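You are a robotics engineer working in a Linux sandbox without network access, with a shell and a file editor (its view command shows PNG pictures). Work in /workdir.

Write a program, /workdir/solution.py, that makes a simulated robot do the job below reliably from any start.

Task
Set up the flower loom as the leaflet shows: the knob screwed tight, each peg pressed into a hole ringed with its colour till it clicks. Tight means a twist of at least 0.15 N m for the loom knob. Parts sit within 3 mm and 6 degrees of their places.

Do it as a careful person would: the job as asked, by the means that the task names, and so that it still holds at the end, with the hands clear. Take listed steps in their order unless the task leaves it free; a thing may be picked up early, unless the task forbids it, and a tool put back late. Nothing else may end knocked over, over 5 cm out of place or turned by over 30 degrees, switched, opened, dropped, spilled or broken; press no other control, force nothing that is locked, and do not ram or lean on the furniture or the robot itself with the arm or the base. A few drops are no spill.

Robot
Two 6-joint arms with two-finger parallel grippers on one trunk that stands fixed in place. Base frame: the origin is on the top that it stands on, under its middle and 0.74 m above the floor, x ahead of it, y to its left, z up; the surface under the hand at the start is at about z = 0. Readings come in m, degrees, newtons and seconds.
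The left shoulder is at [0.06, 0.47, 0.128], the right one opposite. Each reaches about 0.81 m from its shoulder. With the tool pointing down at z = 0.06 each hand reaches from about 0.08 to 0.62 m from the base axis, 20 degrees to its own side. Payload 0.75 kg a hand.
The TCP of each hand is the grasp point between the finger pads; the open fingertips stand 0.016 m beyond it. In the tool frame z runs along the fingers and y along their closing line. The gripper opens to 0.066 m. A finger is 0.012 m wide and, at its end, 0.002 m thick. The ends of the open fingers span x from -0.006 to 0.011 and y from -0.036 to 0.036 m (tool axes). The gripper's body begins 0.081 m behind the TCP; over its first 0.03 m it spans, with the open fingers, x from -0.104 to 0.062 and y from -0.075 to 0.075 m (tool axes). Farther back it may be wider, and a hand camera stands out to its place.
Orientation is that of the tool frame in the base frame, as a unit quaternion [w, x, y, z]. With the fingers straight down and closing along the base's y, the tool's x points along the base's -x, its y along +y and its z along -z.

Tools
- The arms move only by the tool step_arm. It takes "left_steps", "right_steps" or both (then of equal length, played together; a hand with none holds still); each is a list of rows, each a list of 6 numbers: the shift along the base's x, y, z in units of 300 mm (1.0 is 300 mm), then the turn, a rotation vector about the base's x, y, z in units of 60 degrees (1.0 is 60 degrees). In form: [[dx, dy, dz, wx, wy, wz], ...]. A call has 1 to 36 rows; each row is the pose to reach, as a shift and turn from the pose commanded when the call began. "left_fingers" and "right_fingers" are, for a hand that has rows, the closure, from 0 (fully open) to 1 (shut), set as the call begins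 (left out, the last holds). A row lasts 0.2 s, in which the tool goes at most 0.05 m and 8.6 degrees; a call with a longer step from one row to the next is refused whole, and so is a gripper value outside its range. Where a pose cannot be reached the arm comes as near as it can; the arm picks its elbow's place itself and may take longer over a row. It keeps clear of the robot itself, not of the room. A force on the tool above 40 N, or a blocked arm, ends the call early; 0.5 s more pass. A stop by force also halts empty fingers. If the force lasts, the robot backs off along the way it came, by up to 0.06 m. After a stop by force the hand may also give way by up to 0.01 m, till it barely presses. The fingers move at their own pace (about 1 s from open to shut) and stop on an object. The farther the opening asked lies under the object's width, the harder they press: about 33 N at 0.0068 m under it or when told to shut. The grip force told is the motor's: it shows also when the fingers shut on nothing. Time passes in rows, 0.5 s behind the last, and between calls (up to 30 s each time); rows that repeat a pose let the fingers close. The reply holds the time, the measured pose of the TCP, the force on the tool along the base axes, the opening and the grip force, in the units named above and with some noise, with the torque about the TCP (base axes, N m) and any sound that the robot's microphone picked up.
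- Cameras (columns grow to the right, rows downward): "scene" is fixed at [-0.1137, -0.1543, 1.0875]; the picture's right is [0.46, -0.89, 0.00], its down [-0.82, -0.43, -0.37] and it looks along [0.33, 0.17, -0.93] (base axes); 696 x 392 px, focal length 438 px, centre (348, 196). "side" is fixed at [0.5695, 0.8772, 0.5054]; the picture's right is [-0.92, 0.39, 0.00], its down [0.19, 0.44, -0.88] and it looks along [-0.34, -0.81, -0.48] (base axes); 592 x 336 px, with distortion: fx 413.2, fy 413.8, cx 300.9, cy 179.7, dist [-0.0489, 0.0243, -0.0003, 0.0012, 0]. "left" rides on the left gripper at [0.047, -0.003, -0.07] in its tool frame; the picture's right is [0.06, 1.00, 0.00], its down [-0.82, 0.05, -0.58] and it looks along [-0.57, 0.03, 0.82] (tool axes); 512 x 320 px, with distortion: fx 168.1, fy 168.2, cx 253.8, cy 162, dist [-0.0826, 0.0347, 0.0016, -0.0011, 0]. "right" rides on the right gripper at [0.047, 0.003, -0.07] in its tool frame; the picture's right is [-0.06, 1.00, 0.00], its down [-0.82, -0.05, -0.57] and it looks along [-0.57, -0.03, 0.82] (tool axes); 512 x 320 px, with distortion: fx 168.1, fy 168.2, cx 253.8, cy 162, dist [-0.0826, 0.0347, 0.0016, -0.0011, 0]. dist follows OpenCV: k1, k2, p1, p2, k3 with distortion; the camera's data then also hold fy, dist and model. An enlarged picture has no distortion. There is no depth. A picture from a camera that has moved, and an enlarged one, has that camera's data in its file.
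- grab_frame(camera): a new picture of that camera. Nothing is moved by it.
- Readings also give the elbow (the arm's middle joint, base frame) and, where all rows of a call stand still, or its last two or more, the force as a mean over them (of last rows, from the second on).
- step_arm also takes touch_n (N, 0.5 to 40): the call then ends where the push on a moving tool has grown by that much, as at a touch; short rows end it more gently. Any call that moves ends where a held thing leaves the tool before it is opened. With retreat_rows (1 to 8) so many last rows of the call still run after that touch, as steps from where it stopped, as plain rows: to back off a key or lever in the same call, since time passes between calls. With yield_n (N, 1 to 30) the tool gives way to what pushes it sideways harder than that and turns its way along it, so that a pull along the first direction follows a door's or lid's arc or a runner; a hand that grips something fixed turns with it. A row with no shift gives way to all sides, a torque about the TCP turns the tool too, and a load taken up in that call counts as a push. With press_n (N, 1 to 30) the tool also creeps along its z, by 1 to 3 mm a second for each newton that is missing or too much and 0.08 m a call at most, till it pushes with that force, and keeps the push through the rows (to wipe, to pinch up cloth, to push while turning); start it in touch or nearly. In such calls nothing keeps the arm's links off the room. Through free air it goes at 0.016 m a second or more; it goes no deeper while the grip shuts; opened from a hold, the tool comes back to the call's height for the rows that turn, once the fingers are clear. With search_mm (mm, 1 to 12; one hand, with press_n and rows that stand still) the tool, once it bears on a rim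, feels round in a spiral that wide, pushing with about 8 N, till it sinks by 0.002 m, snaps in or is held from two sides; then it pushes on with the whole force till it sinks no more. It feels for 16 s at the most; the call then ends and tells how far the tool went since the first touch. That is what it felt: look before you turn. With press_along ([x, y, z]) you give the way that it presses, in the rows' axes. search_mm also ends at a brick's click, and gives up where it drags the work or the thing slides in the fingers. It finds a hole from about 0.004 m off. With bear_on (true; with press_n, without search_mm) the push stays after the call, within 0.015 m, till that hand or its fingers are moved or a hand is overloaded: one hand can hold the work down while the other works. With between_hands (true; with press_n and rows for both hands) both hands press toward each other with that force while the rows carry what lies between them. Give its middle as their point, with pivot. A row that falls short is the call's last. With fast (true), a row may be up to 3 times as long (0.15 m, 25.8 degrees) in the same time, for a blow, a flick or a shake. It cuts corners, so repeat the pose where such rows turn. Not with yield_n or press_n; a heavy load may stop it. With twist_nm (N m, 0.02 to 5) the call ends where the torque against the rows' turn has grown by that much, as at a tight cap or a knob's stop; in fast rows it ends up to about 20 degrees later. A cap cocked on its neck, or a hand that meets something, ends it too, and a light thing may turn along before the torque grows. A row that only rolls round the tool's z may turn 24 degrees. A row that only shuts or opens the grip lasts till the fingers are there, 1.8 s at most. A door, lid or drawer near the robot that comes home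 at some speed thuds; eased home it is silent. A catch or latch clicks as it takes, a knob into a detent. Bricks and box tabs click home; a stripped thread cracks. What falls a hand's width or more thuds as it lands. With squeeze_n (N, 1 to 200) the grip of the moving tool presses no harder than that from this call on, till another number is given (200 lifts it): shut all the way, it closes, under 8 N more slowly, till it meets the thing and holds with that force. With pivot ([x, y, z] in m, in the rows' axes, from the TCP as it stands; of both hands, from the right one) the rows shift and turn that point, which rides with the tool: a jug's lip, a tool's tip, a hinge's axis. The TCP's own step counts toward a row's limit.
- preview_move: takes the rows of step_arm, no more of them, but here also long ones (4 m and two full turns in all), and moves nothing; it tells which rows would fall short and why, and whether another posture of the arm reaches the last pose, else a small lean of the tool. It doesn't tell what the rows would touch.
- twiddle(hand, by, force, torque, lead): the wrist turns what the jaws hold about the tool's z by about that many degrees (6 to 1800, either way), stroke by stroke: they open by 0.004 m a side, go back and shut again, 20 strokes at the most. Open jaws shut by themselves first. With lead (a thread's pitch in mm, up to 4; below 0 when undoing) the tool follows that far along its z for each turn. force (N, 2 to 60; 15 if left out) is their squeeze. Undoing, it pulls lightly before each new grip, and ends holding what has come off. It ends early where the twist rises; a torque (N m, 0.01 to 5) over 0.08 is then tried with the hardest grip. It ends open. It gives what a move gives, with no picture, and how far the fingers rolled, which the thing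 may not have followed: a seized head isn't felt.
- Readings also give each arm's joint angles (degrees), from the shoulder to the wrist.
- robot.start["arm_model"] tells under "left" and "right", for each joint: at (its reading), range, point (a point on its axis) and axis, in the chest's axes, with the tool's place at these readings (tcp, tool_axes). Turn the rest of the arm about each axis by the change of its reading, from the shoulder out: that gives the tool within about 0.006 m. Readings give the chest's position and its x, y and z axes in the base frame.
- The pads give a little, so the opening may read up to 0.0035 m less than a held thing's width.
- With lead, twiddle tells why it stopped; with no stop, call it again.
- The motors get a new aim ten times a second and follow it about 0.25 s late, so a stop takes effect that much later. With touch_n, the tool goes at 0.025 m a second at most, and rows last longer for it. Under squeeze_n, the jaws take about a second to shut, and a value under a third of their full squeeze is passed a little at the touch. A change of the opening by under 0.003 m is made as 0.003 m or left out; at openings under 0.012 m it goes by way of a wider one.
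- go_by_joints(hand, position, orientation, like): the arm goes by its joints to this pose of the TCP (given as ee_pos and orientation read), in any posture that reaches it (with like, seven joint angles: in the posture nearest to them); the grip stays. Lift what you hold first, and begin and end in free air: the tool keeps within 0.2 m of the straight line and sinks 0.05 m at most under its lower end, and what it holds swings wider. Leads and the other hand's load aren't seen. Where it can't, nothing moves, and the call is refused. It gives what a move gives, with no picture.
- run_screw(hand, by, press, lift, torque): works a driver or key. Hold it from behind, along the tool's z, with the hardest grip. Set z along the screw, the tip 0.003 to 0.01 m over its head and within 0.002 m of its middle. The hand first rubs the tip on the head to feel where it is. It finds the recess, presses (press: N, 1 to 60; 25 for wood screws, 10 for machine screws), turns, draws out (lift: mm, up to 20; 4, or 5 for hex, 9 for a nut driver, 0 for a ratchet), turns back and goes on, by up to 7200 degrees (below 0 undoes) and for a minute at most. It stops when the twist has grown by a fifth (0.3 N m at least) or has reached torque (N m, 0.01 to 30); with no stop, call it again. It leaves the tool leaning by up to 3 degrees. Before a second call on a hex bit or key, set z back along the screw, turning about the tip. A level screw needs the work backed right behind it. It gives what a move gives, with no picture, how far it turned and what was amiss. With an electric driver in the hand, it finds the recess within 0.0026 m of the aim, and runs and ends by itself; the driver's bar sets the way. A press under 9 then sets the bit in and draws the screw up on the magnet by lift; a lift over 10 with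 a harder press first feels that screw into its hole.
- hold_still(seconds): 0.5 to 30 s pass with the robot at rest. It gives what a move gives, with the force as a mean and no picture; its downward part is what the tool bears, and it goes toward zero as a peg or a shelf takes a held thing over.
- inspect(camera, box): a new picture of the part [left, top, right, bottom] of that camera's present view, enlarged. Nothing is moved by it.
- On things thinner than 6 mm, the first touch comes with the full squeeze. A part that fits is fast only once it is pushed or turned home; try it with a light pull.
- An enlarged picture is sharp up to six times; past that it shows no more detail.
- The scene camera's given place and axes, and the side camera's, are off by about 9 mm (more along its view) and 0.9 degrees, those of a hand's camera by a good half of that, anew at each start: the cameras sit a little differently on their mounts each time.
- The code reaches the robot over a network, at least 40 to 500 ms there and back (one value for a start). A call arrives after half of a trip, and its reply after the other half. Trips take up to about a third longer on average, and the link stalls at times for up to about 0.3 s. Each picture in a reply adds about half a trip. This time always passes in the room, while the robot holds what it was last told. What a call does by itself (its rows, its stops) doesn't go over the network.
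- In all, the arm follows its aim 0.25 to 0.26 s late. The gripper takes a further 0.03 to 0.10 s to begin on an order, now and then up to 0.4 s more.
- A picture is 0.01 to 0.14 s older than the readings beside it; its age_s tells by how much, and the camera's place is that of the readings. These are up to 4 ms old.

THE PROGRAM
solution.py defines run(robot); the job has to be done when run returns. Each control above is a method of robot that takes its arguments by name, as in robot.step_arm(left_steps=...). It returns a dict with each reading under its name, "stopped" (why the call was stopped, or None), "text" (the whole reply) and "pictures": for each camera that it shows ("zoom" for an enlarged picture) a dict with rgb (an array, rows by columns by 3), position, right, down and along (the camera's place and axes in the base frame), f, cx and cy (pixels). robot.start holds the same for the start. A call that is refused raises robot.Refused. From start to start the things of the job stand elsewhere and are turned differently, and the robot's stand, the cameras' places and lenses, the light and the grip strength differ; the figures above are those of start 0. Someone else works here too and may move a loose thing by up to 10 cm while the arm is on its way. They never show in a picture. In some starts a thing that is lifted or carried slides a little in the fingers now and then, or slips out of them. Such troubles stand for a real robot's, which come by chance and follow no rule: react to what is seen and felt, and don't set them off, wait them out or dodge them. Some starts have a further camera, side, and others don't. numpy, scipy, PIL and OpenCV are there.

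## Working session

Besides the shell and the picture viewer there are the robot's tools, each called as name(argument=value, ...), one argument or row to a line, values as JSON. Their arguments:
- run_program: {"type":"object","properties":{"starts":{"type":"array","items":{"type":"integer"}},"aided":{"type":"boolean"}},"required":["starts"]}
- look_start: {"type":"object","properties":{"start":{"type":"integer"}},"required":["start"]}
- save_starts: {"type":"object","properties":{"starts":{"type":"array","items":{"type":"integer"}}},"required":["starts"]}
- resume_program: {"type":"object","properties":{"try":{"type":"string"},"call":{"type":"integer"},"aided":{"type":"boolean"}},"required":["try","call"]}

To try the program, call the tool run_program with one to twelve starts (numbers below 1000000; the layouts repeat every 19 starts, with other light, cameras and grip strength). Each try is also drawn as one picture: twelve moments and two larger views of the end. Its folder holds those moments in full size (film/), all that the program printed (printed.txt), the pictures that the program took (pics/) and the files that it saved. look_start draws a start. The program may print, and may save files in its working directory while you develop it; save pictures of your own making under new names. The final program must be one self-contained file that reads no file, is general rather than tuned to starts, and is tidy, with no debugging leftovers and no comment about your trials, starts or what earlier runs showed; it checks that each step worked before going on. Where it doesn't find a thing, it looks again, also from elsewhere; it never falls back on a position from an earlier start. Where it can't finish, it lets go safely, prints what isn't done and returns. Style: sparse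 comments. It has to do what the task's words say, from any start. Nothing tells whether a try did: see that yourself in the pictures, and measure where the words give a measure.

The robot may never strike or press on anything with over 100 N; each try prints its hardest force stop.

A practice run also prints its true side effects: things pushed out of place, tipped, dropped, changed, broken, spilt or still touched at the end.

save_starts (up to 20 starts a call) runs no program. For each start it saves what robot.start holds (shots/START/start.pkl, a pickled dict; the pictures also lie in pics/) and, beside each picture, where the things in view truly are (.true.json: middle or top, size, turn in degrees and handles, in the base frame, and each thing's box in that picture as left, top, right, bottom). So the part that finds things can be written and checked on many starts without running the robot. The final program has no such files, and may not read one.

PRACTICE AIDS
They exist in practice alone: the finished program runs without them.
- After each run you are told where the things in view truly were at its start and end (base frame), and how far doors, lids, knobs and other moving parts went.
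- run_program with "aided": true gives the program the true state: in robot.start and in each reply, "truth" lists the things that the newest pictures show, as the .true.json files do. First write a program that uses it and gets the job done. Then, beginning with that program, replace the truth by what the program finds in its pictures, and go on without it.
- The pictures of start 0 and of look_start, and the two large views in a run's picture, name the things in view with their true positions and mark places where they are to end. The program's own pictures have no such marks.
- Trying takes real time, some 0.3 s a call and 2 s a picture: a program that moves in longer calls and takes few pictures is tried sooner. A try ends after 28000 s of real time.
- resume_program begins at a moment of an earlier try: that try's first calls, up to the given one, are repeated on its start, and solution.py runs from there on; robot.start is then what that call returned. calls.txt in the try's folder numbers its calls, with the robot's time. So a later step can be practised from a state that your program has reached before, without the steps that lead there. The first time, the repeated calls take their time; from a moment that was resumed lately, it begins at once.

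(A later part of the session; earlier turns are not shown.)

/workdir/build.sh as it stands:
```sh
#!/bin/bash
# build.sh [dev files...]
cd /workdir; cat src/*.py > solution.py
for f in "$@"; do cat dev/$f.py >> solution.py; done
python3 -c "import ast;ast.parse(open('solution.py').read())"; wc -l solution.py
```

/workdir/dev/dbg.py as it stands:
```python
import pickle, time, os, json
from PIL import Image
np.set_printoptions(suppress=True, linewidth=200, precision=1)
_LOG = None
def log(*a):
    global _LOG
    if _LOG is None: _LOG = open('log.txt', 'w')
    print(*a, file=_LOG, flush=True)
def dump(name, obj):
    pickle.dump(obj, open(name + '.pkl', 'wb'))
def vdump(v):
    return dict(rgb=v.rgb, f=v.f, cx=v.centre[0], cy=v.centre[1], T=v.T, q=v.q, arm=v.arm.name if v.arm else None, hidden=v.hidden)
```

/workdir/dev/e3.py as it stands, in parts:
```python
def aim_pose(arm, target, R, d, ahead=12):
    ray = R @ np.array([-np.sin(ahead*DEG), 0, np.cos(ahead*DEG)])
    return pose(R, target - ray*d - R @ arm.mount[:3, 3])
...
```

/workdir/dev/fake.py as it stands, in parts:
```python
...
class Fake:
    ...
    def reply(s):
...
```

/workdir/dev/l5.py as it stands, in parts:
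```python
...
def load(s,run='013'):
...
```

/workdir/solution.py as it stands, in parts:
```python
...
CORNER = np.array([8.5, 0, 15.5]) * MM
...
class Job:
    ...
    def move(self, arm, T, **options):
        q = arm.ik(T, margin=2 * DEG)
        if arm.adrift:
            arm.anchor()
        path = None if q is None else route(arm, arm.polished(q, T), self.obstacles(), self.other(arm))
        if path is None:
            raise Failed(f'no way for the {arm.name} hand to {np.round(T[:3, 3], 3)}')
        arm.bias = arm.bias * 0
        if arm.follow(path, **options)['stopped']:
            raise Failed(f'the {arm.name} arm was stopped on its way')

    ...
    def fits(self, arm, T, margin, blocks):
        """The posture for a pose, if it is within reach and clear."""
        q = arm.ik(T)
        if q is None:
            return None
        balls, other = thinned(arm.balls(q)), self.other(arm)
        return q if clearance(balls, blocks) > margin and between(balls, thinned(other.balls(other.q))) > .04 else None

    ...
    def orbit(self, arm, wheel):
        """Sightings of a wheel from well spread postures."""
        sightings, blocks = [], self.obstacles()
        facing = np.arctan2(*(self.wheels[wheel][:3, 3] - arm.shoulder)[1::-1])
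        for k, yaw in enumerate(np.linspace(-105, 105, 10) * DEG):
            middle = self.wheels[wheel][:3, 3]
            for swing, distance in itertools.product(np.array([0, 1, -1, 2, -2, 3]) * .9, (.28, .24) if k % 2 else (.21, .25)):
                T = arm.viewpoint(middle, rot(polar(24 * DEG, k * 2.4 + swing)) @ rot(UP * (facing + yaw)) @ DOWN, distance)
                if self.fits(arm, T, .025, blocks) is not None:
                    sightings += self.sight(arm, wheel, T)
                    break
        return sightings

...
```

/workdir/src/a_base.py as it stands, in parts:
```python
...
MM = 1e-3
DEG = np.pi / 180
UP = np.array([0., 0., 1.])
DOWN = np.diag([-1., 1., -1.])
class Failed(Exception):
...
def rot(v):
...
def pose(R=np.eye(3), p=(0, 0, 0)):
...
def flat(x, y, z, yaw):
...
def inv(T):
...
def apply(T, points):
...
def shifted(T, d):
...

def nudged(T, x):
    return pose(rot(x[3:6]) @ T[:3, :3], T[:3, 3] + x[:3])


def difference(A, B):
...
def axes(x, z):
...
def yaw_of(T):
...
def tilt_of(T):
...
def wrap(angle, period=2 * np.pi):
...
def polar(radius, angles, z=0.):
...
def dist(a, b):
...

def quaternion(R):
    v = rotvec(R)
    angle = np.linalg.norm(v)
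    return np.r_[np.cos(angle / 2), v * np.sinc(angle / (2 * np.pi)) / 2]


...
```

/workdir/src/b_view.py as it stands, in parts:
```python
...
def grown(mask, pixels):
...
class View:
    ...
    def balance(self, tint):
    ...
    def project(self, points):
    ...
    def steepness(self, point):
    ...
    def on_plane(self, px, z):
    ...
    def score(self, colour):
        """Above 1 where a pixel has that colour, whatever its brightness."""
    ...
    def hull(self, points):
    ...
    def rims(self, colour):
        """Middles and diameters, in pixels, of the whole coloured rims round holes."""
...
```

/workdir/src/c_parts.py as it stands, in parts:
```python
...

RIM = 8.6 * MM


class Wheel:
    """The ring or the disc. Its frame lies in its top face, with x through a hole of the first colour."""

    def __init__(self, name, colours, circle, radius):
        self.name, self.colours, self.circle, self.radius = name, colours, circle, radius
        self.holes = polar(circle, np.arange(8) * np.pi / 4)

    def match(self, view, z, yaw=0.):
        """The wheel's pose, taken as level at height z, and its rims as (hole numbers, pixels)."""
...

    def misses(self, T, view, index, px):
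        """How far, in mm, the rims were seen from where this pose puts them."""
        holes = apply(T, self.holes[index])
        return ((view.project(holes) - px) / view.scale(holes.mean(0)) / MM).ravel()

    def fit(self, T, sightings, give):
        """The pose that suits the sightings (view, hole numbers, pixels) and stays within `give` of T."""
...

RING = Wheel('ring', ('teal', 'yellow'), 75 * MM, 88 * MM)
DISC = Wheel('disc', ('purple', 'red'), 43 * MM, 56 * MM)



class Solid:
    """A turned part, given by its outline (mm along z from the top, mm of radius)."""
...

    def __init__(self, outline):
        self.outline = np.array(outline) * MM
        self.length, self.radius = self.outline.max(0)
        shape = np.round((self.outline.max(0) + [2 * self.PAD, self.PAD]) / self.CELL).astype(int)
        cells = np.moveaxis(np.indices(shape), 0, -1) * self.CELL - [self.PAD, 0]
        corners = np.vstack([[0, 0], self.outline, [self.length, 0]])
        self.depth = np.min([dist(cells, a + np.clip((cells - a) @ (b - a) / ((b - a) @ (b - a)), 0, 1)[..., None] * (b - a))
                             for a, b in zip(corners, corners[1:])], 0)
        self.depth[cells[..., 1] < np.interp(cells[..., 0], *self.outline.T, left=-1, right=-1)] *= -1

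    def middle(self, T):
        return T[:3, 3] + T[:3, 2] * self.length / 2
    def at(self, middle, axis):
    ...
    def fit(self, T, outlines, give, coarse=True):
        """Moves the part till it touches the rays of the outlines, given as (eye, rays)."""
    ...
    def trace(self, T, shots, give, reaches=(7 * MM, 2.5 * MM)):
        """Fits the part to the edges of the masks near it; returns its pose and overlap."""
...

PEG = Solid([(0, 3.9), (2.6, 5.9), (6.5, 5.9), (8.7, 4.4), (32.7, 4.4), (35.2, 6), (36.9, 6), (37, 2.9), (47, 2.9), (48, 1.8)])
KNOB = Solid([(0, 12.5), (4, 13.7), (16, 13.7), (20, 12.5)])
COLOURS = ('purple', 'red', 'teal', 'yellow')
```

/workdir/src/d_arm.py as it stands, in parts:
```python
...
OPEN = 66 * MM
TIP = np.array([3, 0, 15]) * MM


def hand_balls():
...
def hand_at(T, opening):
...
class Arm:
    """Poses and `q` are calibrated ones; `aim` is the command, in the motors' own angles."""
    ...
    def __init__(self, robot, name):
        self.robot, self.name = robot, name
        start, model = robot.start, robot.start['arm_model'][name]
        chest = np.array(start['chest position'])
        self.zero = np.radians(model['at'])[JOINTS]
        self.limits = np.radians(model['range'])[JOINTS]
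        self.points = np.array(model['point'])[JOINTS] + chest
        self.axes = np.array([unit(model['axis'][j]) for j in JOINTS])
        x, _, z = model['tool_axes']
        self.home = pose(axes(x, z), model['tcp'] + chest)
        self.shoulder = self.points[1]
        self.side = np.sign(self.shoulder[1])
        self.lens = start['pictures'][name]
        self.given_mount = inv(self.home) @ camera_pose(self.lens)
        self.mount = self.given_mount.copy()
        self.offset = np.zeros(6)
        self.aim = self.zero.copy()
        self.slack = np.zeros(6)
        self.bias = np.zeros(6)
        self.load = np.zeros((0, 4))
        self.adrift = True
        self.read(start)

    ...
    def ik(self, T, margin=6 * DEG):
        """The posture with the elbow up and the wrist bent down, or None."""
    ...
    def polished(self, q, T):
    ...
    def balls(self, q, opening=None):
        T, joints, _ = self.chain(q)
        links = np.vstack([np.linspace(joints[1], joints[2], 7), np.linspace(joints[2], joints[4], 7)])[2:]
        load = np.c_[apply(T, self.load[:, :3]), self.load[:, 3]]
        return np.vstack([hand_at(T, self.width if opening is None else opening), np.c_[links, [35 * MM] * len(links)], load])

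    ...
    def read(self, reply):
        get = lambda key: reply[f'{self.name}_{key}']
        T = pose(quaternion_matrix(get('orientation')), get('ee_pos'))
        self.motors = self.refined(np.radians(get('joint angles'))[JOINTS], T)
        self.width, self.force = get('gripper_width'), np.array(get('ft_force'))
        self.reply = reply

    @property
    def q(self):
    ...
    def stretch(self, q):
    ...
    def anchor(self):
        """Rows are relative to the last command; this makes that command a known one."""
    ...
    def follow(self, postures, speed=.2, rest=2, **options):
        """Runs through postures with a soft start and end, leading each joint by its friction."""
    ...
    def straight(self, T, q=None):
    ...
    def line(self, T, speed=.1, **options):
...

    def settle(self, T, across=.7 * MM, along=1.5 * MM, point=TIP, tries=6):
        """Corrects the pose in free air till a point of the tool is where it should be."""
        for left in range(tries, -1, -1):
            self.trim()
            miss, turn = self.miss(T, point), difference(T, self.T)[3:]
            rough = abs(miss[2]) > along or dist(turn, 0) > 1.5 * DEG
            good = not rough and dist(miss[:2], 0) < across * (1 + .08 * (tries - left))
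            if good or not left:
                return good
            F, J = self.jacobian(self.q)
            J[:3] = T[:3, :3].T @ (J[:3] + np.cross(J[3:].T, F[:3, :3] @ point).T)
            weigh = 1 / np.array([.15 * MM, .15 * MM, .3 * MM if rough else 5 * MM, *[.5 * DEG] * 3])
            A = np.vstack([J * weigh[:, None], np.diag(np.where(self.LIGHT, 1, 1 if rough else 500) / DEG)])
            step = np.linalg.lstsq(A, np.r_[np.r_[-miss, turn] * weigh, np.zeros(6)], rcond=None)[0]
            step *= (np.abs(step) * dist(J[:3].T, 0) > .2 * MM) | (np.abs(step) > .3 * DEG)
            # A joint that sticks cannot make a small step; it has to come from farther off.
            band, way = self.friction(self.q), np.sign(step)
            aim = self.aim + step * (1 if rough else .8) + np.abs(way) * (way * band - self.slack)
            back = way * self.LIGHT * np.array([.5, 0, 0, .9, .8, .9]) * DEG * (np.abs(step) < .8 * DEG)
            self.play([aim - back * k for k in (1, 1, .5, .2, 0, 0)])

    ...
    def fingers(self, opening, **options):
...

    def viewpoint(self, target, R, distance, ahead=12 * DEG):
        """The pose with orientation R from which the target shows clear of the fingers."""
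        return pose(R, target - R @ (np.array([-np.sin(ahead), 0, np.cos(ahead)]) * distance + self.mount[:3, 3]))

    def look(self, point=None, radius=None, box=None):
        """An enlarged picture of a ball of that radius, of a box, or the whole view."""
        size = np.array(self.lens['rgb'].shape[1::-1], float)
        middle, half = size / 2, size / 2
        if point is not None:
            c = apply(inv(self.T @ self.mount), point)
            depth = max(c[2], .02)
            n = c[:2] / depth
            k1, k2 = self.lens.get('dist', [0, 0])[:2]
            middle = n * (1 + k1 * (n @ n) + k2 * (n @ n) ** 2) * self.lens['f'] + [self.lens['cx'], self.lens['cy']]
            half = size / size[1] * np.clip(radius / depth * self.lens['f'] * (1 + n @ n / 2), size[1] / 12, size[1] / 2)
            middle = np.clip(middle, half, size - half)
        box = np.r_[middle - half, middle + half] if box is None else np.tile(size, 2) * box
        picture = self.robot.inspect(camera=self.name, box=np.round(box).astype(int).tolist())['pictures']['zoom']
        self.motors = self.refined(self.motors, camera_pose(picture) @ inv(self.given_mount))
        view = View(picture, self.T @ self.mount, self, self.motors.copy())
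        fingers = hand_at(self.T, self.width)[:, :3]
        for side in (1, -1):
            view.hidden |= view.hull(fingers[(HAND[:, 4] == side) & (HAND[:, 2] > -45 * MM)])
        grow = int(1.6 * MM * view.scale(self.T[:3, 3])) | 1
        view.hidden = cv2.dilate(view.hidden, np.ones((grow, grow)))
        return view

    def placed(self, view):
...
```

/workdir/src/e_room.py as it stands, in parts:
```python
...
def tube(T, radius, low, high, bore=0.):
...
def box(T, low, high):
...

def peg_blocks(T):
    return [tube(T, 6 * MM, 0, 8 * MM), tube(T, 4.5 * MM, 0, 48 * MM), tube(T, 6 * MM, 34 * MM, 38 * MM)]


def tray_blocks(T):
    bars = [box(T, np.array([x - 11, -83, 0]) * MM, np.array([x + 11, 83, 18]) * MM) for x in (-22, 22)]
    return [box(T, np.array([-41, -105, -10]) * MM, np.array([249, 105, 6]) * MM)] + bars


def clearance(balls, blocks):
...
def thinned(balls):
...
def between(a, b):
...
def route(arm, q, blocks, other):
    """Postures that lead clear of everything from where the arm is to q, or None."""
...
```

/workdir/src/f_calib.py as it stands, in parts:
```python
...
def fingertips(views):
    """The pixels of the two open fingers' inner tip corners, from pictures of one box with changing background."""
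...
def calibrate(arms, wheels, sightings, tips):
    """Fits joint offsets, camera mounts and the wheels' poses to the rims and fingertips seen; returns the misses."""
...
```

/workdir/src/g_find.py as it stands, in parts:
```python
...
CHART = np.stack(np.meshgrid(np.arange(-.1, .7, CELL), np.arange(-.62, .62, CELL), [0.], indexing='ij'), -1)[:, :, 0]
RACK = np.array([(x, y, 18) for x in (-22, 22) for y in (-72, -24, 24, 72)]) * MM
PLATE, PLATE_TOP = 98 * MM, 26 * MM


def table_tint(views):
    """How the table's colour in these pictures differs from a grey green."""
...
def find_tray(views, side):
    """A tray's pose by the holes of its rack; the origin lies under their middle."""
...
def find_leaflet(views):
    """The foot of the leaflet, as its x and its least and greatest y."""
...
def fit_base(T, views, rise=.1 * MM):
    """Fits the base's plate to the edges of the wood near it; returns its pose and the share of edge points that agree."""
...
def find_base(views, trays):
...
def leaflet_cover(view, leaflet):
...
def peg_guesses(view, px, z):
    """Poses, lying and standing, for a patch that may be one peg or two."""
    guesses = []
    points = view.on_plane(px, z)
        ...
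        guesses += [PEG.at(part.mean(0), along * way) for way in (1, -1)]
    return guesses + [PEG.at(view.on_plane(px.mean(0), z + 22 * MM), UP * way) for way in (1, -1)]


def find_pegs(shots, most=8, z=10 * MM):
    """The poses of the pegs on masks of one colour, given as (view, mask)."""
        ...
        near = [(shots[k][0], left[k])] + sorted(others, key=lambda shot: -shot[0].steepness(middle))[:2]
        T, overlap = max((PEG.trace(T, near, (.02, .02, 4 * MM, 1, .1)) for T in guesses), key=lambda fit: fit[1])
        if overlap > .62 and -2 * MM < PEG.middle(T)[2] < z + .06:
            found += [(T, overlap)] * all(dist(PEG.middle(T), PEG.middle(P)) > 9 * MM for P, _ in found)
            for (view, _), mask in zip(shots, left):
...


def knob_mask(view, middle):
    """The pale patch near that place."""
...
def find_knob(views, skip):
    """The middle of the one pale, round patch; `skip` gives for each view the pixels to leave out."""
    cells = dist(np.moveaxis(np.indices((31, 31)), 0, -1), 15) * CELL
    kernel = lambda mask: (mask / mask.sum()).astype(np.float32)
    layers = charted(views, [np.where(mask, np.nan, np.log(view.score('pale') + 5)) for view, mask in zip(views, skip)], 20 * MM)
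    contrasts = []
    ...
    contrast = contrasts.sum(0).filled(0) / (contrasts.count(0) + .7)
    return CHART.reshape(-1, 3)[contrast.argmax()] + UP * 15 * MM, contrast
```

View /workdir/v/a.png

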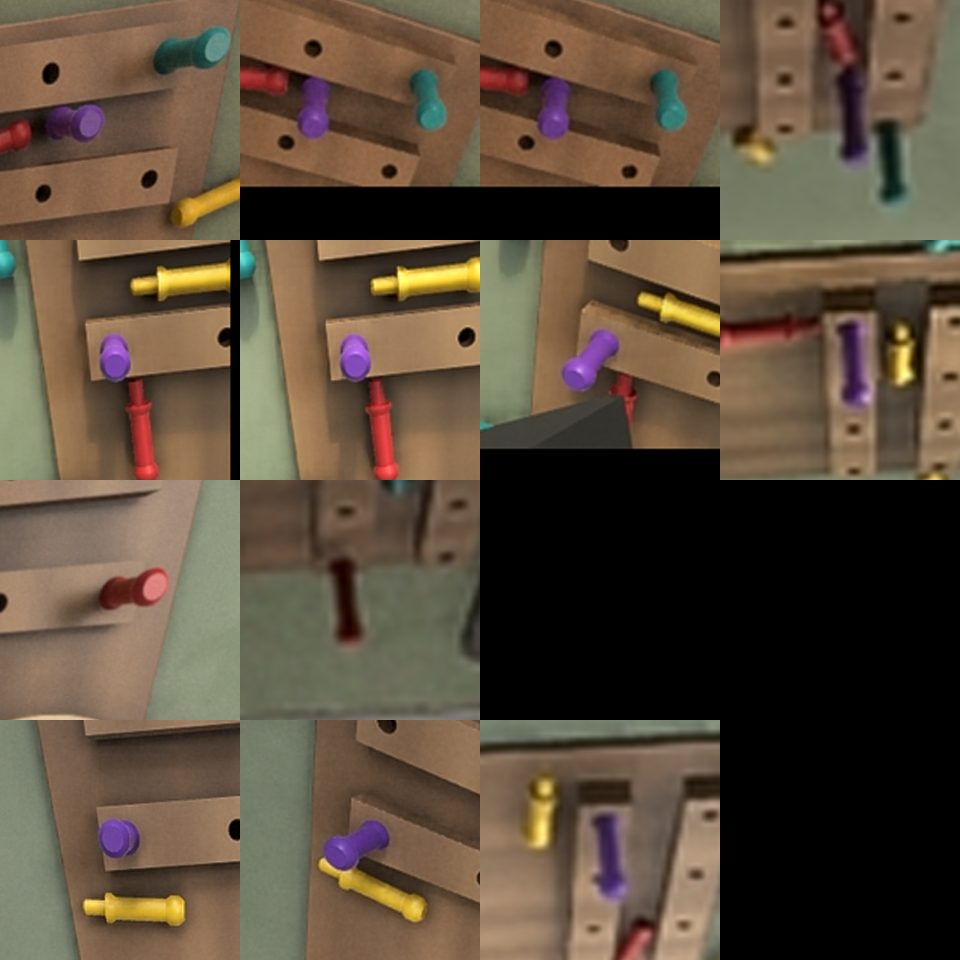

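```bash
cd /workdir; python3 - <<'E'
s=open('src/g_find.py').read()
s=s.replace("return guesses + [PEG.at(view.on_plane(px.mean(0), z + 22 * MM), UP * way) for way in (1, -1)]","return guesses + [PEG.at(view.on_plane(px.mean(0), z + 26 * MM) - UP * 4 * MM, -UP)]")
s=s.replace("(.02, .02, 4 * MM, 1, .1))","(.02, .02, MM, 1, .04))").replace("if overlap > .62 and -2 * MM < PEG.middle(T)[2] < z + .06:","if overlap > .6:")
s=s.replace("found += [(T, overlap)] * all(dist(PEG.middle(T), PEG.middle(P)) > 9 * MM for P, _ in found)","found += [T] * all(dist(PEG.middle(T), PEG.middle(P)) > 9 * MM for P in found)")
s=s.replace('''"""The middle of the one pale, round patch; `skip` gives for each view the pixels to leave out."""''','''"""The pose of the one pale, round thing; `skip` gives for each view the pixels to leave out."""''')
s=s.replace("    return CHART.reshape(-1, 3)[contrast.argmax()] + UP * 15 * MM, contrast\n","""    middle = CHART.reshape(-1, 3)[contrast.argmax()] + UP * 15 * MM
    near = sorted((view for view in views if view.clear(middle, 25)), key=lambda view: -view.steepness(middle))[:2]
    if contrast.max() < .25 or not near:
        return None
    return KNOB.trace(KNOB.at(middle, -UP), [(view, knob_mask(view, middle)) for view in near], (.01, .01, MM, .03, .03))[0]
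""")
s=s.replace("np.where(mask, np.nan, np.log(view.score('pale') + 5))","np.where(mask, np.nan, np.log(view.score('pale') + 5) - 2 * np.maximum(view.score('u') - .17, 0))")
open('src/g_find.py','w').write(s)

s=open('src/c_parts.py').read()
s=s.replace('''    def __init__(self, name, colours, circle, radius):
        self.name, self.colours, self.circle, self.radius = name, colours, circle, radius
        self.holes = polar(circle, np.arange(8) * np.pi / 4)
''','''    def __init__(self, name, colours, circle, turn, tubes):
        self.name, self.colours, self.circle, self.turn = name, colours, circle, turn
        self.holes = polar(circle, np.arange(8) * np.pi / 4)
        self.tubes = np.array(tubes) * MM
        self.radius = self.tubes[0, 0]
        self.balls = np.c_[polar(circle, np.arange(24) * np.pi / 12, -7 * MM), [13 * MM] * 24]

    def middle(self, T):
        return T[:3, 3]

    def cover(self, view, T):
        return view.hull(apply(T, np.vstack([polar(r, np.arange(24) * np.pi / 12, z) for r, *ends, _ in self.tubes for z in ends])))
''')
s=s.replace('''RING = Wheel('ring', ('teal', 'yellow'), 75 * MM, 88 * MM)
DISC = Wheel('disc', ('purple', 'red'), 43 * MM, 56 * MM)

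''','''RING = Wheel('ring', ('teal', 'yellow'), 75 * MM, 0, [(88, -14, 0, 62)])
DISC = Wheel('disc', ('purple', 'red'), 43 * MM, 22.5 * DEG, [(56, -14, 0, 0), (15, 0, 16, 0)])
''')
s=s.replace('''    def __init__(self, outline):
        self.outline = np.array(outline) * MM
''','''    def __init__(self, name, outline, tubes):
        self.name, self.outline, self.tubes = name, np.array(outline) * MM, np.array(tubes) * MM
''')
s=s.replace('''left=-1, right=-1)] *= -1
''','''left=-1, right=-1)] *= -1
        self.balls = np.array([(0, 0, s, self.radius) for s in np.linspace(self.radius, self.length - self.radius, 7)])
''')
s=s.replace("PEG = Solid([(0, 3.9), (2.6, 5.9), (6.5, 5.9), (8.7, 4.4), (32.7, 4.4), (35.2, 6), (36.9, 6), (37, 2.9), (47, 2.9), (48, 1.8)])",
"PEG = Solid('peg', [(0, 3.9), (2.6, 5.9), (6.5, 5.9), (8.7, 4.4), (32.7, 4.4), (35.2, 6), (36.9, 6), (37, 2.9), (47, 2.9), (48, 1.8)],\n            [(6, 0, 8, 0), (4.4, 0, 48, 0), (6, 34, 37, 0)])")
s=s.replace("KNOB = Solid([(0, 12.5), (4, 13.7), (16, 13.7), (20, 12.5)])","KNOB = Solid('knob', [(0, 12.5), (4, 13.7), (16, 13.7), (20, 12.5)], [(14, 0, 20, 0)])")
s+='''

class Thing:
    """A part on the table, on the loom or in a hand."""

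    def __init__(self, part, T, colour=None):
        self.part, self.T, self.colour = part, T, colour

    @property
    def middle(self):
        return self.part.middle(self.T)

    def blocks(self):
        return [tube(self.T, *size) for size in self.part.tubes]
'''
open('src/c_parts.py','w').write(s)

s=open('src/e_room.py').read()
a=s.index("def peg_blocks"); b=s.index("def tray_blocks")
s=s[:a]+'''def base_blocks(T):
    dowels = [tube(T @ pose(p=p), 3 * MM, 0, 38 * MM) for p in polar(75 * MM, np.radians([22.5, 112.5, 202.5, 292.5]))]
    return [box(T, (-PLATE, -PLATE, 0), (PLATE, PLATE, PLATE_TOP)), tube(T, 11 * MM, 0, 40 * MM), tube(T, 4 * MM, 0, STUD_TOP)] + dowels


'''+s[b:]
open('src/e_room.py','w').write(s)
s=open('src/g_find.py').read()
s=s.replace("PLATE, PLATE_TOP = 98 * MM, 26 * MM\n","")
open('src/g_find.py','w').write(s)
s=open('src/c_parts.py').read()
s=s.replace("RIM = 8.6 * MM\n","RIM = 8.6 * MM\nPLATE, PLATE_TOP, WHEEL_TOP, STUD_TOP = 98 * MM, 26 * MM, 40 * MM, 70 * MM\n")
open('src/c_parts.py','w').write(s)

s=open('src/a_base.py').read()
s=s.replace('''def nudged(''','''def backed(T, d):
    return shifted(T, -T[:3, 2] * d)


def nudged(''').replace("\n\n\n\ndef quaternion(","\n\n\ndef quaternion(")
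open('src/a_base.py','w').write(s)

s=open('src/d_arm.py').read()
s=s.replace("        self.load = np.zeros((0, 4))\n","        self.held, self.grip = None, np.eye(4)\n        self.tint = (0, 0)\n        self.heard = ''\n")
s=s.replace("        load = np.c_[apply(T, self.load[:, :3]), self.load[:, 3]]\n","        load = self.held.part.balls if self.held else np.zeros((0, 4))\n        load = np.c_[apply(T @ self.grip, load[:, :3]), load[:, 3]]\n")
s=s.replace("        self.reply = reply\n","        self.reply = reply\n        self.heard += ' '.join(line for line in reply.get('text', '').splitlines() if line.startswith('heard'))\n")
s=s.replace("along=1.5 * MM, point=TIP, tries=6):","along=1.5 * MM, point=TIP, tries=6, askew=1.5 * DEG):").replace("dist(turn, 0) > 1.5 * DEG","dist(turn, 0) > askew")
s=s.replace("self.motors.copy())\n","self.motors.copy())\n        view.balance(self.tint)\n")
open('src/d_arm.py','w').write(s)
E
cat > src/h_job.py <<'E'


# ---------------------------------------------------------------- what is where

SURVEYS = [[(.05, .22, -40), (.17, .34, 15), (.27, .24, -10), (.39, .33, 10), (.5, .27, -10)],
           [(.02, .2, -70), (.14, .1, -50), (.2, .3, 30), (.27, .46, 40), (.33, .2, -30), (.45, .45, 20), (.43, .12, -30), (.52, .3, 0)]]


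class Bench:
    """Keeps track of the things on the table, and moves the hands clear of them."""

    def __init__(self, robot):
        self.robot = robot
        self.arms = [Arm(robot, name) for name in ('left', 'right')]
        self.base = self.leaflet = self.knob = None
        self.trays, self.wheels, self.pegs = [], {}, []
        self.mounted, self.seated = [], {}

    def other(self, arm):
        return self.arms[arm is self.arms[0]]

    def by_reach(self, point):
        return sorted(self.arms, key=lambda arm: dist(point[:2], arm.shoulder[:2]))

    def things(self):
        things = [*self.wheels.values(), self.knob, *self.pegs, *self.seated.values()]
        return [thing for thing in things if thing and all(thing is not arm.held for arm in self.arms)]

    def grounds(self):
        """The table and what stands firm on it."""
        blocks = [box(np.eye(4), (-1, -1, -.1), (1, 1, 0))] + [block for T in self.trays for block in tray_blocks(T)]
        return blocks + (base_blocks(self.base) if self.base is not None else [])

    def room(self):
        I = np.eye(4)
        x, low, high = self.leaflet or (.48, -.3, .3)
        blocks = [box(I, (.7, -1, 0), (1, 1, 1)), box(I, (-1, -1, 0), (1, -.63, 1)), box(I, (.5, -1, .52), (1, 1, 1)),
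                  tube(I, .045, 0, 1), box(pose(rot([0, -55 * DEG, 0]), (x - 4 * MM, 0, 0)), (0, low - 4 * MM, -.2), (.4, high + 4 * MM, 0))]
        for arm in self.arms:
            blocks += [tube(flat(*arm.shoulder[:2], 0, 0), *size) for size in ((.06, 0, .15), (.1, 0, .012))]
        return blocks + [box(I, (-.2, -.6, 0), (.7, .6, .08))] * (self.base is None)

    def obstacles(self, but=None):
        return self.room() + self.grounds() + [block for thing in self.things() if thing is not but for block in thing.blocks()]

    def fits(self, arm, T, margin, blocks):
        """The posture for a pose, if it is within reach and clear."""
        q = arm.ik(T)
        return q if q is not None and clearance(thinned(arm.balls(q)), blocks) > margin else None

    def move(self, arm, T, **options):
        q, other = arm.ik(T, margin=2 * DEG), self.other(arm)
        if q is None:
            raise Failed(f'the {arm.name} hand cannot reach {np.round(T[:3, 3], 3)}')
        if arm.adrift:
            arm.anchor()
        if not other.held and not other.parked and between(thinned(arm.balls(q)), thinned(other.balls(other.q))) < .08:
            self.park(other)
        path = route(arm, arm.polished(q, T), self.obstacles(), other)
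        if path is None:
            raise Failed(f'no way for the {arm.name} hand to {np.round(T[:3, 3], 3)}')
        arm.bias, arm.parked = arm.bias * 0, False
        if arm.follow(path, **options)['stopped']:
            raise Failed(f'the {arm.name} arm was stopped on its way')

    def park(self, arm):
        if not arm.parked:
            arm.parked = True
            self.move(arm, pose(rot(UP * -20 * DEG * arm.side) @ DOWN, (.24, .38 * arm.side, .2)))
            arm.parked = True

    def view_from(self, arm, point, radius, bearing, tilt, distance, yaws=(0, 45, -45, 90, -90, 135, -135)):
        """A picture of a place, from a camera about that far towards that bearing; None if there is no room."""
        ray, blocks = -polar(np.sin(tilt), bearing, np.cos(tilt)), self.obstacles()
        facing = np.arctan2(*(point - arm.shoulder)[1::-1])
        options = []
        for yaw in yaws:
            R = axes(-polar(1, facing + yaw * DEG), ray) @ rot([0, AHEAD, 0])
            T = arm.viewpoint(point, R, distance)
            q = self.fits(arm, T, .02, blocks)
            if q is not None:
                options.append((np.abs(q - arm.q).max() + abs(yaw) / 100, T))
        if not options:
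            return None
        self.move(arm, min(options, key=lambda option: option[0])[1], rest=3)
        return arm.look(point, radius)

    def views_round(self, arm, point, radius, count, tilt, distance):
        facing, views = np.arctan2(*(point - arm.shoulder)[1::-1]), []
        for k in range(count):
            for swing, slant in itertools.product((0, .5, -.5, 1, -1), (tilt, tilt * 1.5, tilt * 2.2)):
                view = self.view_from(arm, point, radius, facing + np.pi + (k - (count - 1) / 2) * 2 + swing * (1 if k else -1), slant, distance)
                if view:
                    views.append(view)
                    break
        return views

    def survey(self, arm, places, tips=None):
        views = []
        for x, y, yaw in places:
            self.move(arm, pose(rot(UP * yaw * DEG * arm.side) @ DOWN, (x, y * arm.side, .24)), opening=OPEN, rest=3)
            views += [arm.look(box=(left, 0, left + .45, .45)) for left in (.11, .44)]
            if tips is not None:
                tips.append(arm.look(apply(arm.T, CORNER), 34 * MM))
        self.move(arm, pose(rot([-25 * DEG * arm.side, 0, 0]) @ rot(UP * -80 * DEG * arm.side) @ DOWN, (.3, .13 * arm.side, .25)), rest=3)
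        views.append(arm.look(box=(.2, 0, .8, .6)))
        self.park(arm)
        return views

    def sight(self, arm, wheel):
        """The wheel's rims from where the hand is, as a list of none or one sighting."""
        thing = self.wheels[wheel]
        for radius in (wheel.radius + .025, wheel.radius + .11):
            view = arm.look(thing.middle, radius)
            found = wheel.match(view, thing.middle[2], yaw_of(thing.T))
            if found:
                if dist(found[0][:3, 3], thing.middle) > .04:
                    thing.T = found[0]
                return [(wheel, view, *found[1:])]
        return []

    def orbit(self, arm, wheel, count):
        """Sightings of a wheel from well spread postures."""
        sightings, blocks = [], self.obstacles()
        for k, yaw in enumerate(np.linspace(-105, 105, count) * DEG):
            middle = self.wheels[wheel].middle
            facing = np.arctan2(*(middle - arm.shoulder)[1::-1])
            for swing, distance in itertools.product(np.array([0, 1, -1, 2, -2, 3]) * .9, (.28, .24) if k % 2 else (.21, .25)):
                T = arm.viewpoint(middle, rot(polar(24 * DEG, k * 2.4 + swing)) @ rot(UP * (facing + yaw)) @ DOWN, distance)
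                if self.fits(arm, T, .025, blocks) is not None:
                    self.move(arm, T, rest=4)
                    sightings += self.sight(arm, wheel)
                    break
        self.park(arm)
        return sightings

    def find_wheels(self, views):
        for wheel in (RING, DISC):
            if self.wheels.get(wheel) not in self.mounted:
                found = [match for match in (wheel.match(view, 20 * MM) for view in views) if match]
                if not found:
                    raise Failed(f'the {wheel.name} was not found')
                self.wheels[wheel] = Thing(wheel, max(found, key=lambda match: len(match[1]))[0])

    def prepare(self):
        """Looks the table over, and learns how the arms and their cameras differ from their readings."""
        for arm in self.arms:
            self.park(arm)
        views, self.tips = [], []
        for arm in self.arms:
            close = []
            own = self.survey(arm, SURVEYS[0], close)
            arm.tint, px = table_tint(own), fingertips(close)
            for view in own:
                view.balance(arm.tint)
            views += own
            self.tips += [(close[0], arm.width, px)] * (px is not None)
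        for attempt in range(3):
            try:
                self.find_wheels(views)
                self.sightings = [s for wheel, thing in self.wheels.items() for s in self.orbit(self.by_reach(thing.middle)[0], wheel, 10)]
                self.poses = {wheel: thing.T for wheel, thing in self.wheels.items()}
                misses = calibrate(self.arms, self.poses, self.sightings, self.tips)
                self.sightings = [s for s, miss in zip(self.sightings, misses) if miss < .6]
                if all(sum(view.arm is arm for _, view, _, _ in self.sightings) >= 8 for arm in self.arms):
                    return [view.arm.placed(view) for view in views]
            except Failed:
                pass
            views = [view for arm in self.arms for view in self.survey(arm, SURVEYS[1 - attempt % 2])]
        raise Failed('the ring and the disc were not seen well enough')

    def shift_loom(self, base):
        """Takes a new pose of the base, with all that sits on it."""
        if self.base is not None:
            base = flat(*base[:2, 3], 0, yaw_of(self.base) + wrap(yaw_of(base) - yaw_of(self.base), np.pi / 2))
            for thing in self.mounted + list(self.seated.values()):
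                thing.T = base @ inv(self.base) @ thing.T
        self.base = flat(*base[:2, 3], 0, yaw_of(base))

    def peg_shots(self, views, colour):
        """The masks of that colour, without the leaflet, the rims and the pegs in place."""
        shots = []
        for view in views:
            mask = view.mask(colour) & ~leaflet_cover(view, self.leaflet)
            for wheel, thing in self.wheels.items():
                for hole in wheel.holes[wheel.colours.index(colour)::2] if colour in wheel.colours else []:
                    mask &= ~view.hull(apply(thing.T, hole + polar(RIM + 4 * MM, np.arange(12) * np.pi / 6)))
            for peg in self.seated.values():
                if peg.colour == colour:
                    mask &= ~grown(PEG.cover(view, peg.T), 4 * MM * view.scale(peg.middle))
            shots.append((view, mask))
        return shots

    def take_stock(self, views):
        trays = [find_tray([view for view in views if view.arm is arm], arm.side) for arm in self.arms]
        self.trays = [T for T in trays if T is not None]
        self.leaflet = find_leaflet(views) or (.48, -.3, .3)
        base = find_base(views, self.trays)
        if base is None:
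            raise Failed('the base was not found')
        self.shift_loom(base)
        self.find_wheels(views)
        if self.knob not in self.mounted:
            skip = [leaflet_cover(view, self.leaflet) | view.hull(apply(self.base, polar(.02, np.arange(6))) + UP * np.tile([[.03], [.075]], (3, 1)))
                    | np.bitwise_or.reduce([grown(wheel.cover(view, thing.T), 5) for wheel, thing in self.wheels.items()]) for view in views]
            T = find_knob(views, skip)
            self.knob = None if T is None else Thing(KNOB, T)
        self.pegs = [Thing(PEG, T, colour) for colour in COLOURS for T in find_pegs(self.peg_shots(views, colour), 6)]
E
python3 - <<'E'
s=open('/workdir/src/d_arm.py').read()
s=s.replace("TIP = np.array([3, 0, 15]) * MM\n","TIP = np.array([3, 0, 15]) * MM\nAHEAD = 10 * DEG\n")
s=s.replace("def viewpoint(self, target, R, distance, ahead=12 * DEG):","def viewpoint(self, target, R, distance):").replace("[-np.sin(ahead), 0, np.cos(ahead)]","[-np.sin(AHEAD), 0, np.cos(AHEAD)]")
s=s.replace("        self.adrift = True\n        self.read(start)","        self.adrift, self.parked = True, False\n        self.read(start)")
open('/workdir/src/d_arm.py','w').write(s)
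E
cat > src/i_steps.py <<'E'


# ---------------------------------------------------------------- ring, disc and knob

class Fitter(Bench):
    def take(self, arm, thing, G, opening, widths, gap=16 * MM, across=MM, shut=0.):
        """Goes down from above the grasp G and closes on the thing."""
        arm.line(backed(G, gap), opening=opening)
        arm.settle(backed(G, gap), across)
        arm.line(G, .04)
        if abs(arm.miss(G)[2]) > 1.2 * MM:
            arm.line(backed(G, np.clip(arm.miss(G)[2], -2.5 * MM, 2.5 * MM)), .04)
        note('take', thing.part.name, arm.miss(G) * 1e3)
        arm.fingers(shut)
        note('width', arm.width * 1e3, arm.miss(G) * 1e3)
        if not widths[0] * MM < arm.width < widths[1] * MM:
            arm.fingers(opening)
            arm.line(backed(G, .04))
            raise Failed(f'the fingers missed the {thing.part.name}')
        arm.held, arm.grip, arm.clasp = thing, inv(arm.T) @ thing.T, arm.width

    def check_hold(self, arm):
        if arm.width < arm.clasp * .5:
            name, arm.held = arm.held.part.name, None
            raise Failed(f'the {name} slipped out of the {arm.name} hand')

    def release(self, arm, opening, rise=.04):
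        thing, arm.held = arm.held, None
        thing.T = arm.T @ arm.grip
        T = arm.T
        arm.follow([arm.q], opening=opening, rest=4)
        arm.line(backed(T, rise))

    def study_wheel(self, arm, wheel):
        thing, sightings = self.wheels[wheel], []
        for view in self.views_round(arm, thing.middle, wheel.radius + .03, 2, 15 * DEG, .22):
            found = wheel.match(view, thing.middle[2], yaw_of(thing.T))
            if found:
                thing.T, sightings = found[0], sightings + [(view, *found[1:])]
        if sightings:
            thing.T, miss = wheel.fit(thing.T, sightings, np.array([.03, .03, .02, .2, .2, .2]))
            note('studied', wheel.name, len(sightings), thing.middle * 1e3, tilt_of(thing.T) / DEG, miss)
        if not sightings or miss > .6:
            raise Failed(f'the {wheel.name} is not where it was')

    def study_base(self, arm):
        """The base's pose as this arm sees it."""
        views = self.views_round(arm, self.base[:3, 3] + UP * PLATE_TOP, .14, 2, 12 * DEG, .24)
        base, agree = fit_base(self.base, views, MM)
        note('base', arm.name, len(views), base[:3, 3] * 1e3, yaw_of(base) / DEG, agree)
        if agree < .6:
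            raise Failed('the base is not where it was')
        self.shift_loom(base)
        return shifted(self.base, UP * np.clip(base[2, 3], -3 * MM, 3 * MM))

    def wheel_in_hand(self, arm):
        self.check_hold(arm)
        wheel, T = arm.held.part, arm.T @ arm.grip
        view = arm.look(T[:3, 3], wheel.radius + .02)
        found = wheel.spot(view, T, 14 * MM)
        if len(found[0]) < 3:
            raise Failed(f'the {wheel.name} was not seen in the hand')
        T, miss = wheel.fit(arm.T @ arm.grip, [(view, *found)], np.array([5 * MM] * 3 + [.1] * 3))
        note('in hand', len(found[0]), difference(T, arm.T @ arm.grip) / np.repeat([MM, DEG], 3), miss)
        arm.grip = inv(arm.T) @ T

    def plan_wheel(self, arm, wheel, base):
        """A grip and a seat that suit each other."""
        thing, plans = self.wheels[wheel], []
        blocks = self.obstacles(thing)
        beside = [block for other in self.things() if other is not thing for block in other.blocks()] + self.room()
        for yaw, side in itertools.product(np.arange(24) * 15 * DEG, (1, -1) if wheel is RING else (0,)):
            G = flat(0, 0, 0, yaw) @ pose(DOWN, np.array([0, side * 75, -11 if side else 3]) * MM - DOWN @ TIP)
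            q = self.fits(arm, thing.T @ G, -5 * MM, blocks)
            if q is None or arm.straight(shifted(thing.T @ G, UP * .07), q) is None:
                continue
            bars = [block for T in self.trays for block in tray_blocks(T)[1:]]
            room = min(clearance(hand_at(thing.T @ G, 44 * MM), beside + bars), 8 * MM)
            for quarter in range(4):
                seat = base @ flat(0, 0, WHEEL_TOP, wheel.turn + quarter * np.pi / 2)
                ends = [arm.ik(shifted(seat @ G, UP * h)) for h in (0, .06)]
                if all(end is not None for end in ends) and clearance(thinned(arm.balls(ends[0])), self.room()) > .015:
                    cost = np.abs(q - ends[0]).max() + 3 * (arm.stretch(q) + arm.stretch(ends[0])) + .3 * abs(q[5] - q[0] * 0) - room / (2 * MM)
                    plans.append((cost, G, seat))
        if not plans:
            raise Failed(f'the {arm.name} arm cannot carry the {wheel.name} to the base')
        return min(plans, key=lambda plan: plan[0])[1:]

    def mount_wheel(self, wheel):
        thing = self.wheels[wheel]
        arm = self.by_reach(thing.middle)[0]
        self.park(self.other(arm))
        base = self.study_base(arm)
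        self.study_wheel(arm, wheel)
        G, seat = self.plan_wheel(arm, wheel, base)
        self.move(arm, backed(thing.T @ G, .05), opening=44 * MM, rest=3)
        view = arm.look(thing.middle, wheel.radius + .02)
        found = wheel.spot(view, thing.T, 6 * MM)
        if len(found[0]) < 2:
            raise Failed(f'the {wheel.name} is not where it was')
        thing.T, _ = wheel.fit(thing.T, [(view, *found)], np.array([3 * MM, 3 * MM, MM, .005, .005, .02]))
        self.take(arm, thing, thing.T @ G, 44 * MM, (20, 33))
        arm.line(shifted(arm.T, UP * .06), .06)
        self.wheel_in_hand(arm)
        clear = 18 * MM if wheel is RING else 50 * MM
        over = lambda height: shifted(seat, UP * height) @ inv(arm.grip)
        self.move(arm, over(max(clear, .044) + .02), speed=.1)
        self.wheel_in_hand(arm)
        arm.line(over(clear), .05)
        ok = arm.settle(over(clear), .6 * MM, point=arm.grip[:3, 3], askew=.6 * DEG)
        note('settled', ok, difference(arm.T @ arm.grip, seat) / np.repeat([MM, DEG], 3))
        self.wheel_in_hand(arm)
        for h in (clear - 8 * MM, 10 * MM, 5 * MM, 0, -3 * MM):
            arm.line(over(h), .03)
            note(h, difference(arm.T @ arm.grip, seat) / np.repeat([MM, DEG], 3), arm.force, arm.heard)
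        self.wheel_in_hand(arm)
        self.release(arm, 44 * MM)
        self.study_wheel(arm, wheel)
        note('seat', difference(thing.T, seat) / np.repeat([MM, DEG], 3))
        self.mounted.append(thing)
E
python3 - <<'E'
s=open('/workdir/src/c_parts.py').read()
s=s.replace('''    def misses(self, T, view''','''    def spot(self, view, T, reach):
        """The rims that show near where this pose puts them, as (hole numbers, pixels)."""
        holes, index, px = apply(T, self.holes), [], []
        for first, colour in enumerate(self.colours):
            for *middle, size in view.rims(colour):
                k = first + 2 * dist(view.project(holes[first::2]), middle).argmin()
                scale = view.scale(holes[k])
                if dist(view.project(holes[k]), middle) < reach * scale and .7 < size / scale / (2 * RIM) < 1.8:
                    index.append(k)
                    px.append(middle)
        return np.array(index, int), np.array(px)

    def misses(self, T, view''')
open('/workdir/src/c_parts.py','w').write(s)
s=open('/workdir/dev/dbg.py').read()
a=s.index('def aim_pose')
s=s[:a]+'''_R = None
def note(*a):
    log('%6.1f' % (_R.t if _R else 0), *[np.round(x, 2) if isinstance(x, (float, np.floating)) else x for x in a])
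class Tap:
    def __init__(s, robot):
        global _R
        s.r, s.t, s.n, s.start, s.Refused = robot, 0, 0, robot.start, robot.Refused; _R = s
    def __getattr__(s, k):
        def f(**kw):
            out = getattr(s.r, k)(**kw); s.n += 1; s.t = out.get('t', s.t)
            if out.get('stopped'): note('STOPPED', k, out['stopped'])
            return out
        return f
def save(J, name):
    r = J.robot
    for o in [J] + J.arms: o.robot = None
    for a in J.arms: a.reply = {k: v for k, v in a.reply.items() if k != 'pictures'}
    def plain(o):
        if isinstance(o, (Wheel, Solid)): return ('part', o.name)
        return None
    class P(pickle.Pickler):
        def persistent_id(s, o):
            if isinstance(o, (Wheel, Solid)): return 'part:' + o.name
            if isinstance(o, type) and o.__name__ in ('Arm', 'View', 'Thing', 'Bench', 'Fitter', 'Job'): return 'class:' + o.__name__
        def reducer_override(s, o):
            if type(o).__name__ in ('Arm', 'View', 'Thing', 'Bench', 'Fitter', 'Job'):
                d = dict(o.__dict__)
                if '_scores' in d: d['_scores'] = None
                return object.__new__, (type(o),), d
            return NotImplemented
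    with open(name + '.pkl', 'wb') as f: P(f).dump(J)
    for o in [J] + J.arms: o.robot = r
    note('saved', name, 'call', r.n if r else None)
def restore(path, robot, G=None):
    G = G or globals()
    class U(pickle.Unpickler):
        def persistent_load(s, k):
            t, n = k.split(':')
            return G[n.upper()] if t == 'part' else G['Job'] if n in ('Bench', 'Fitter') and 'Job' in G else G[n]
    J = U(open(path, 'rb')).load()
    for o in [J] + J.arms: o.robot = robot
    return J
'''
open('/workdir/dev/dbg.py','w').write(s)
E
cat > dev/e6.py <<'E'
def run(robot):
    J = Fitter(Tap(robot))
    try:
        J.views = J.prepare()
        J.take_stock(J.views)
        note(J.leaflet, [(p.colour[0], (p.middle*1e3).astype(int).tolist()) for p in J.pegs], J.knob and J.knob.middle)
        save(J, 'a')
        J.mount_wheel(RING); J.park(J.arms[0]); save(J, 'b')
        J.mount_wheel(DISC); J.park(J.arms[1]); save(J, 'c')
    except Failed as e:
        print('failed', e)
E
cat > dev/t12.py <<'E'
from l5 import *
import off
exec(open('/workdir/dev/dbg.py').read(),off.__dict__)
from fake import Fake
off.note=print
for s in (0,8):
    D=load(s); F=Fake(s); J=Fitter(F); 
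    for a,b in zip(J.arms,D['A'].values()): a.tint=b.tint
    for v in D['V']: v.arm=J.arms[v.arm.side<0]
    J.take_stock(D['V']); print(J.leaflet,len(J.pegs),J.knob.middle,tilt_of(J.knob.T)/DEG)
    for a in J.arms: J.park(a)
    for a in J.arms: J.survey(a,SURVEYS[0],[]); J.survey(a,SURVEYS[1])
    for a,w in zip(J.arms,(RING,DISC)):
        print(len(J.views_round(a,J.base[:3,3],.14,2,12*DEG,.24)),len(J.views_round(a,J.wheels[w].middle,.14,2,15*DEG,.22)))
        G,seat=J.plan_wheel(a,w,J.base); print(np.degrees(a.ik(J.wheels[w].T@G)),np.degrees(a.ik(seat@G)))
        J.move(a, backed(J.wheels[w].T @ G, .05)); J.park(a)
    off.save(J,'/tmp/x'); K=off.restore('/tmp/x.pkl',F); print(len(K.pegs),K.wheels.keys()==J.wheels.keys())
E
cd dev; time python3 t12.py
```

```text
Traceback (most recent call last):
  File "<stdin>", line 17, in <module>
ValueError: substring not found
Traceback (most recent call last):
  File "/workdir/dev/t12.py", line 9, in <module>
    for v in D['V']: v.arm=J.arms[v.arm.side<0]
                           ~~~~~~^^^^^^^^^^^^^^
TypeError: list indices must be integers or slices, not numpy.bool

real	0m1.135s
user	0m1.027s
sys	0m0.195s
```

```bash
cd /workdir; grep -c "def spot" src/c_parts.py; cat >> dev/dbg.py <<'E'
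_R = None
def note(*a):
    log('%6.1f' % (_R.t if _R else 0), *[np.round(x, 2) if isinstance(x, (float, np.floating)) else x for x in a])
class Tap:
    def __init__(s, robot):
        global _R
        s.r, s.t, s.n, s.start, s.Refused = robot, 0, 0, robot.start, robot.Refused; _R = s
    def __getattr__(s, k):
        def f(**kw):
            out = getattr(s.r, k)(**kw); s.n += 1; s.t = out.get('t', s.t)
            if out.get('stopped'): note('STOPPED', k, out['stopped'])
            return out
        return f
_CL = ('Arm', 'View', 'Thing', 'Bench', 'Fitter', 'Job')
def _blank(c): return object.__new__(c)
def save(J, name):
    r = J.robot
    for o in [J] + J.arms: o.robot = None
    class P(pickle.Pickler):
        def persistent_id(s, o):
            if isinstance(o, (Wheel, Solid)): return 'part:' + o.name
            if isinstance(o, type) and o.__name__ in _CL: return 'class:' + o.__name__
            if o is _blank: return 'class:_blank'
        def reducer_override(s, o):
            if type(o).__name__ in _CL:
                d = dict(o.__dict__)
                if '_scores' in d: d['_scores'] = None
                return _blank, (type(o),), d
            return NotImplemented
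    with open(name + '.pkl', 'wb') as f: P(f).dump(J)
    for o in [J] + J.arms: o.robot = r
    note('saved', name, 'call', r.n if r else None)
def restore(path, robot):
    G = globals()
    class U(pickle.Unpickler):
        def persistent_load(s, k):
            t, n = k.split(':')
            return G[n.upper()] if t == 'part' else G['Job'] if n in ('Bench', 'Fitter') and 'Job' in G else G[n]
    J = U(open(path, 'rb')).load()
    for o in [J] + J.arms: o.robot = robot
    return J
E
cd dev; sed -i 's/J.arms\[v.arm.side<0\]/J.arms[int(v.arm.side<0)]/' t12.py; time python3 t12.py
```

```text
1
(np.float64(0.5460000000000006), np.float64(-0.12999999999999956), np.float64(0.2860000000000008)) 16 [ 0.5 -0.3  0. ] 179.58147241661257
2 2
[ 16.5  16.3 109.6   0.   54.1   6.9] [56.1 29.2 83.8  0.  67.  39.4]
2 2Traceback (most recent call last):
  File "/workdir/dev/t12.py", line 15, in <module>
    G,seat=J.plan_wheel(a,w,J.base); print(np.degrees(a.ik(J.wheels[w].T@G)),np.degrees(a.ik(seat@G)))
           ~~~~~~~~~~~~^^^^^^^^^^^^
  File "/workdir/solution.py", line 1322, in plan_wheel
off.Failed: the right arm cannot carry the disc to the base

real	0m24.994s
user	0m24.945s
sys	0m0.696s
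```

```bash
cd /workdir/dev; cat > t13.py <<'E'
from l5 import *
from fake import Fake
D=load(0); F=Fake(0); J=Fitter(F)
for v in D['V']: v.arm=J.arms[int(v.arm.side<0)]
J.find_wheels(D['V']); print(J.wheels[DISC].T, J.wheels[RING].T)
for v in D['V']:
    m=DISC.match(v,.02)
    if m: print(m[0][:3,3],m[1])
E
python3 t13.py
```

```text
[[ 0.99 -0.12  0.    0.39]
 [ 0.12  0.99  0.   -0.22]
 [ 0.    0.    1.    0.02]
 [ 0.    0.    0.    1.  ]] [[ 0.99  0.17  0.    0.41]
 [-0.17  0.99  0.    0.29]
 [ 0.    0.    1.    0.02]
 [ 0.    0.    0.    1.  ]]
[ 0.39 -0.22  0.02] [4 5 3]
[ 0.39 -0.22  0.02] [0 6 2 4 7 1 5 3]
[ 0.39 -0.22  0.02] [0 7 1]
```

```bash
cd /workdir/dev; cat > t13.py <<'E'
from l5 import *
from fake import Fake
D=load(0); F=Fake(0); J=Fitter(F)
for v in D['V']: v.arm=J.arms[int(v.arm.side<0)]
J.take_stock(D['V']); a=J.arms[1]; th=J.wheels[DISC]
G=pose(DOWN, np.array([0, 0, 3]) * MM - DOWN @ TIP); q=a.ik(th.T@G); print(q)
for b in J.obstacles(th):
    c=clearance(thinned(a.balls(q)),[b])
    if c<.03: print(c,b.middle,b.half)
print([(p.colour,p.middle.round(3).tolist()) for p in J.pegs if dist(p.middle,th.middle)<.1])
E
python3 t13.py
```

```text
[0.64 0.36 1.74 0.   1.04 0.53]
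0.02992370901475748 [ 0.06 -0.47  0.07] [0.06 0.07]
0.022995195202054647 [ 0.    0.   -0.05] [1.   1.   0.05]
0.016997494152128423 [ 0.36 -0.29 -0.  ] [0.14 0.1  0.01]
[('yellow', [0.369, -0.309, 0.009])]
```

```bash
cd /workdir/dev; cat >> t13.py <<'E'
print(J.base, a.straight(shifted(th.T @ G, UP * .07), q) is None)
seat=J.base@flat(0,0,.04,0); e=a.ik(seat@G); print(e, a.ik(shifted(seat@G,UP*.06)))
for b in J.room(): print(clearance(thinned(a.balls(e)),[b]))
E
python3 t13.py | tail -16
```

```text
0.016997494152128423 [ 0.36 -0.29 -0.  ] [0.14 0.1  0.01]
[('yellow', [0.369, -0.309, 0.009])]
[[ 0.96  0.29  0.    0.3 ]
 [-0.29  0.96  0.    0.01]
 [ 0.    0.    1.    0.  ]
 [ 0.    0.    0.    1.  ]] False
[1.1  0.7  1.07 0.   1.37 1.39] [1.1  0.67 0.93 0.   1.54 1.39]
0.04
0.04
0.04
0.04
0.04
0.04
0.04
0.011075054272256704
0.04
```

```bash
cd /workdir; sed -i 's/np.linspace(joints\[2\], joints\[4\], 7)\])\[2:\]/np.linspace(joints[2], joints[4], 7)])[3:]/' src/d_arm.py; cd dev; time python3 t12.py; cd ..; ./build.sh dbg e6
```

```text
(np.float64(0.5460000000000006), np.float64(-0.12999999999999956), np.float64(0.2860000000000008)) 16 [ 0.5 -0.3  0. ] 179.58147241661257
2 2
[ 16.5  16.3 109.6   0.   54.1   6.9] [56.1 29.2 83.8  0.  67.  39.4]
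2 2
[37.1 20.5 99.7  0.  59.9  0.3] [63.  40.7 60.6  0.  78.7 27.3]
saved /tmp/x call 50
16 True
(np.float64(0.5420000000000006), np.float64(-0.34799999999999975), np.float64(0.06600000000000061)) 16 [ 0.4 -0.5  0. ] 178.71219487914743
2 2
[ 14.9  10.7 118.1   0.   51.2  37.4] [55.8 48.  49.9  0.  82.2 65.1]
2 2
[ 23.5  17.7 104.    0.   58.2  -1.1] [51.1 37.2 67.   0.  75.9  4.3]
saved /tmp/x call 50
16 True
1420 solution.py
real	0m48.115s
user	0m48.318s
sys	0m0.932s
```

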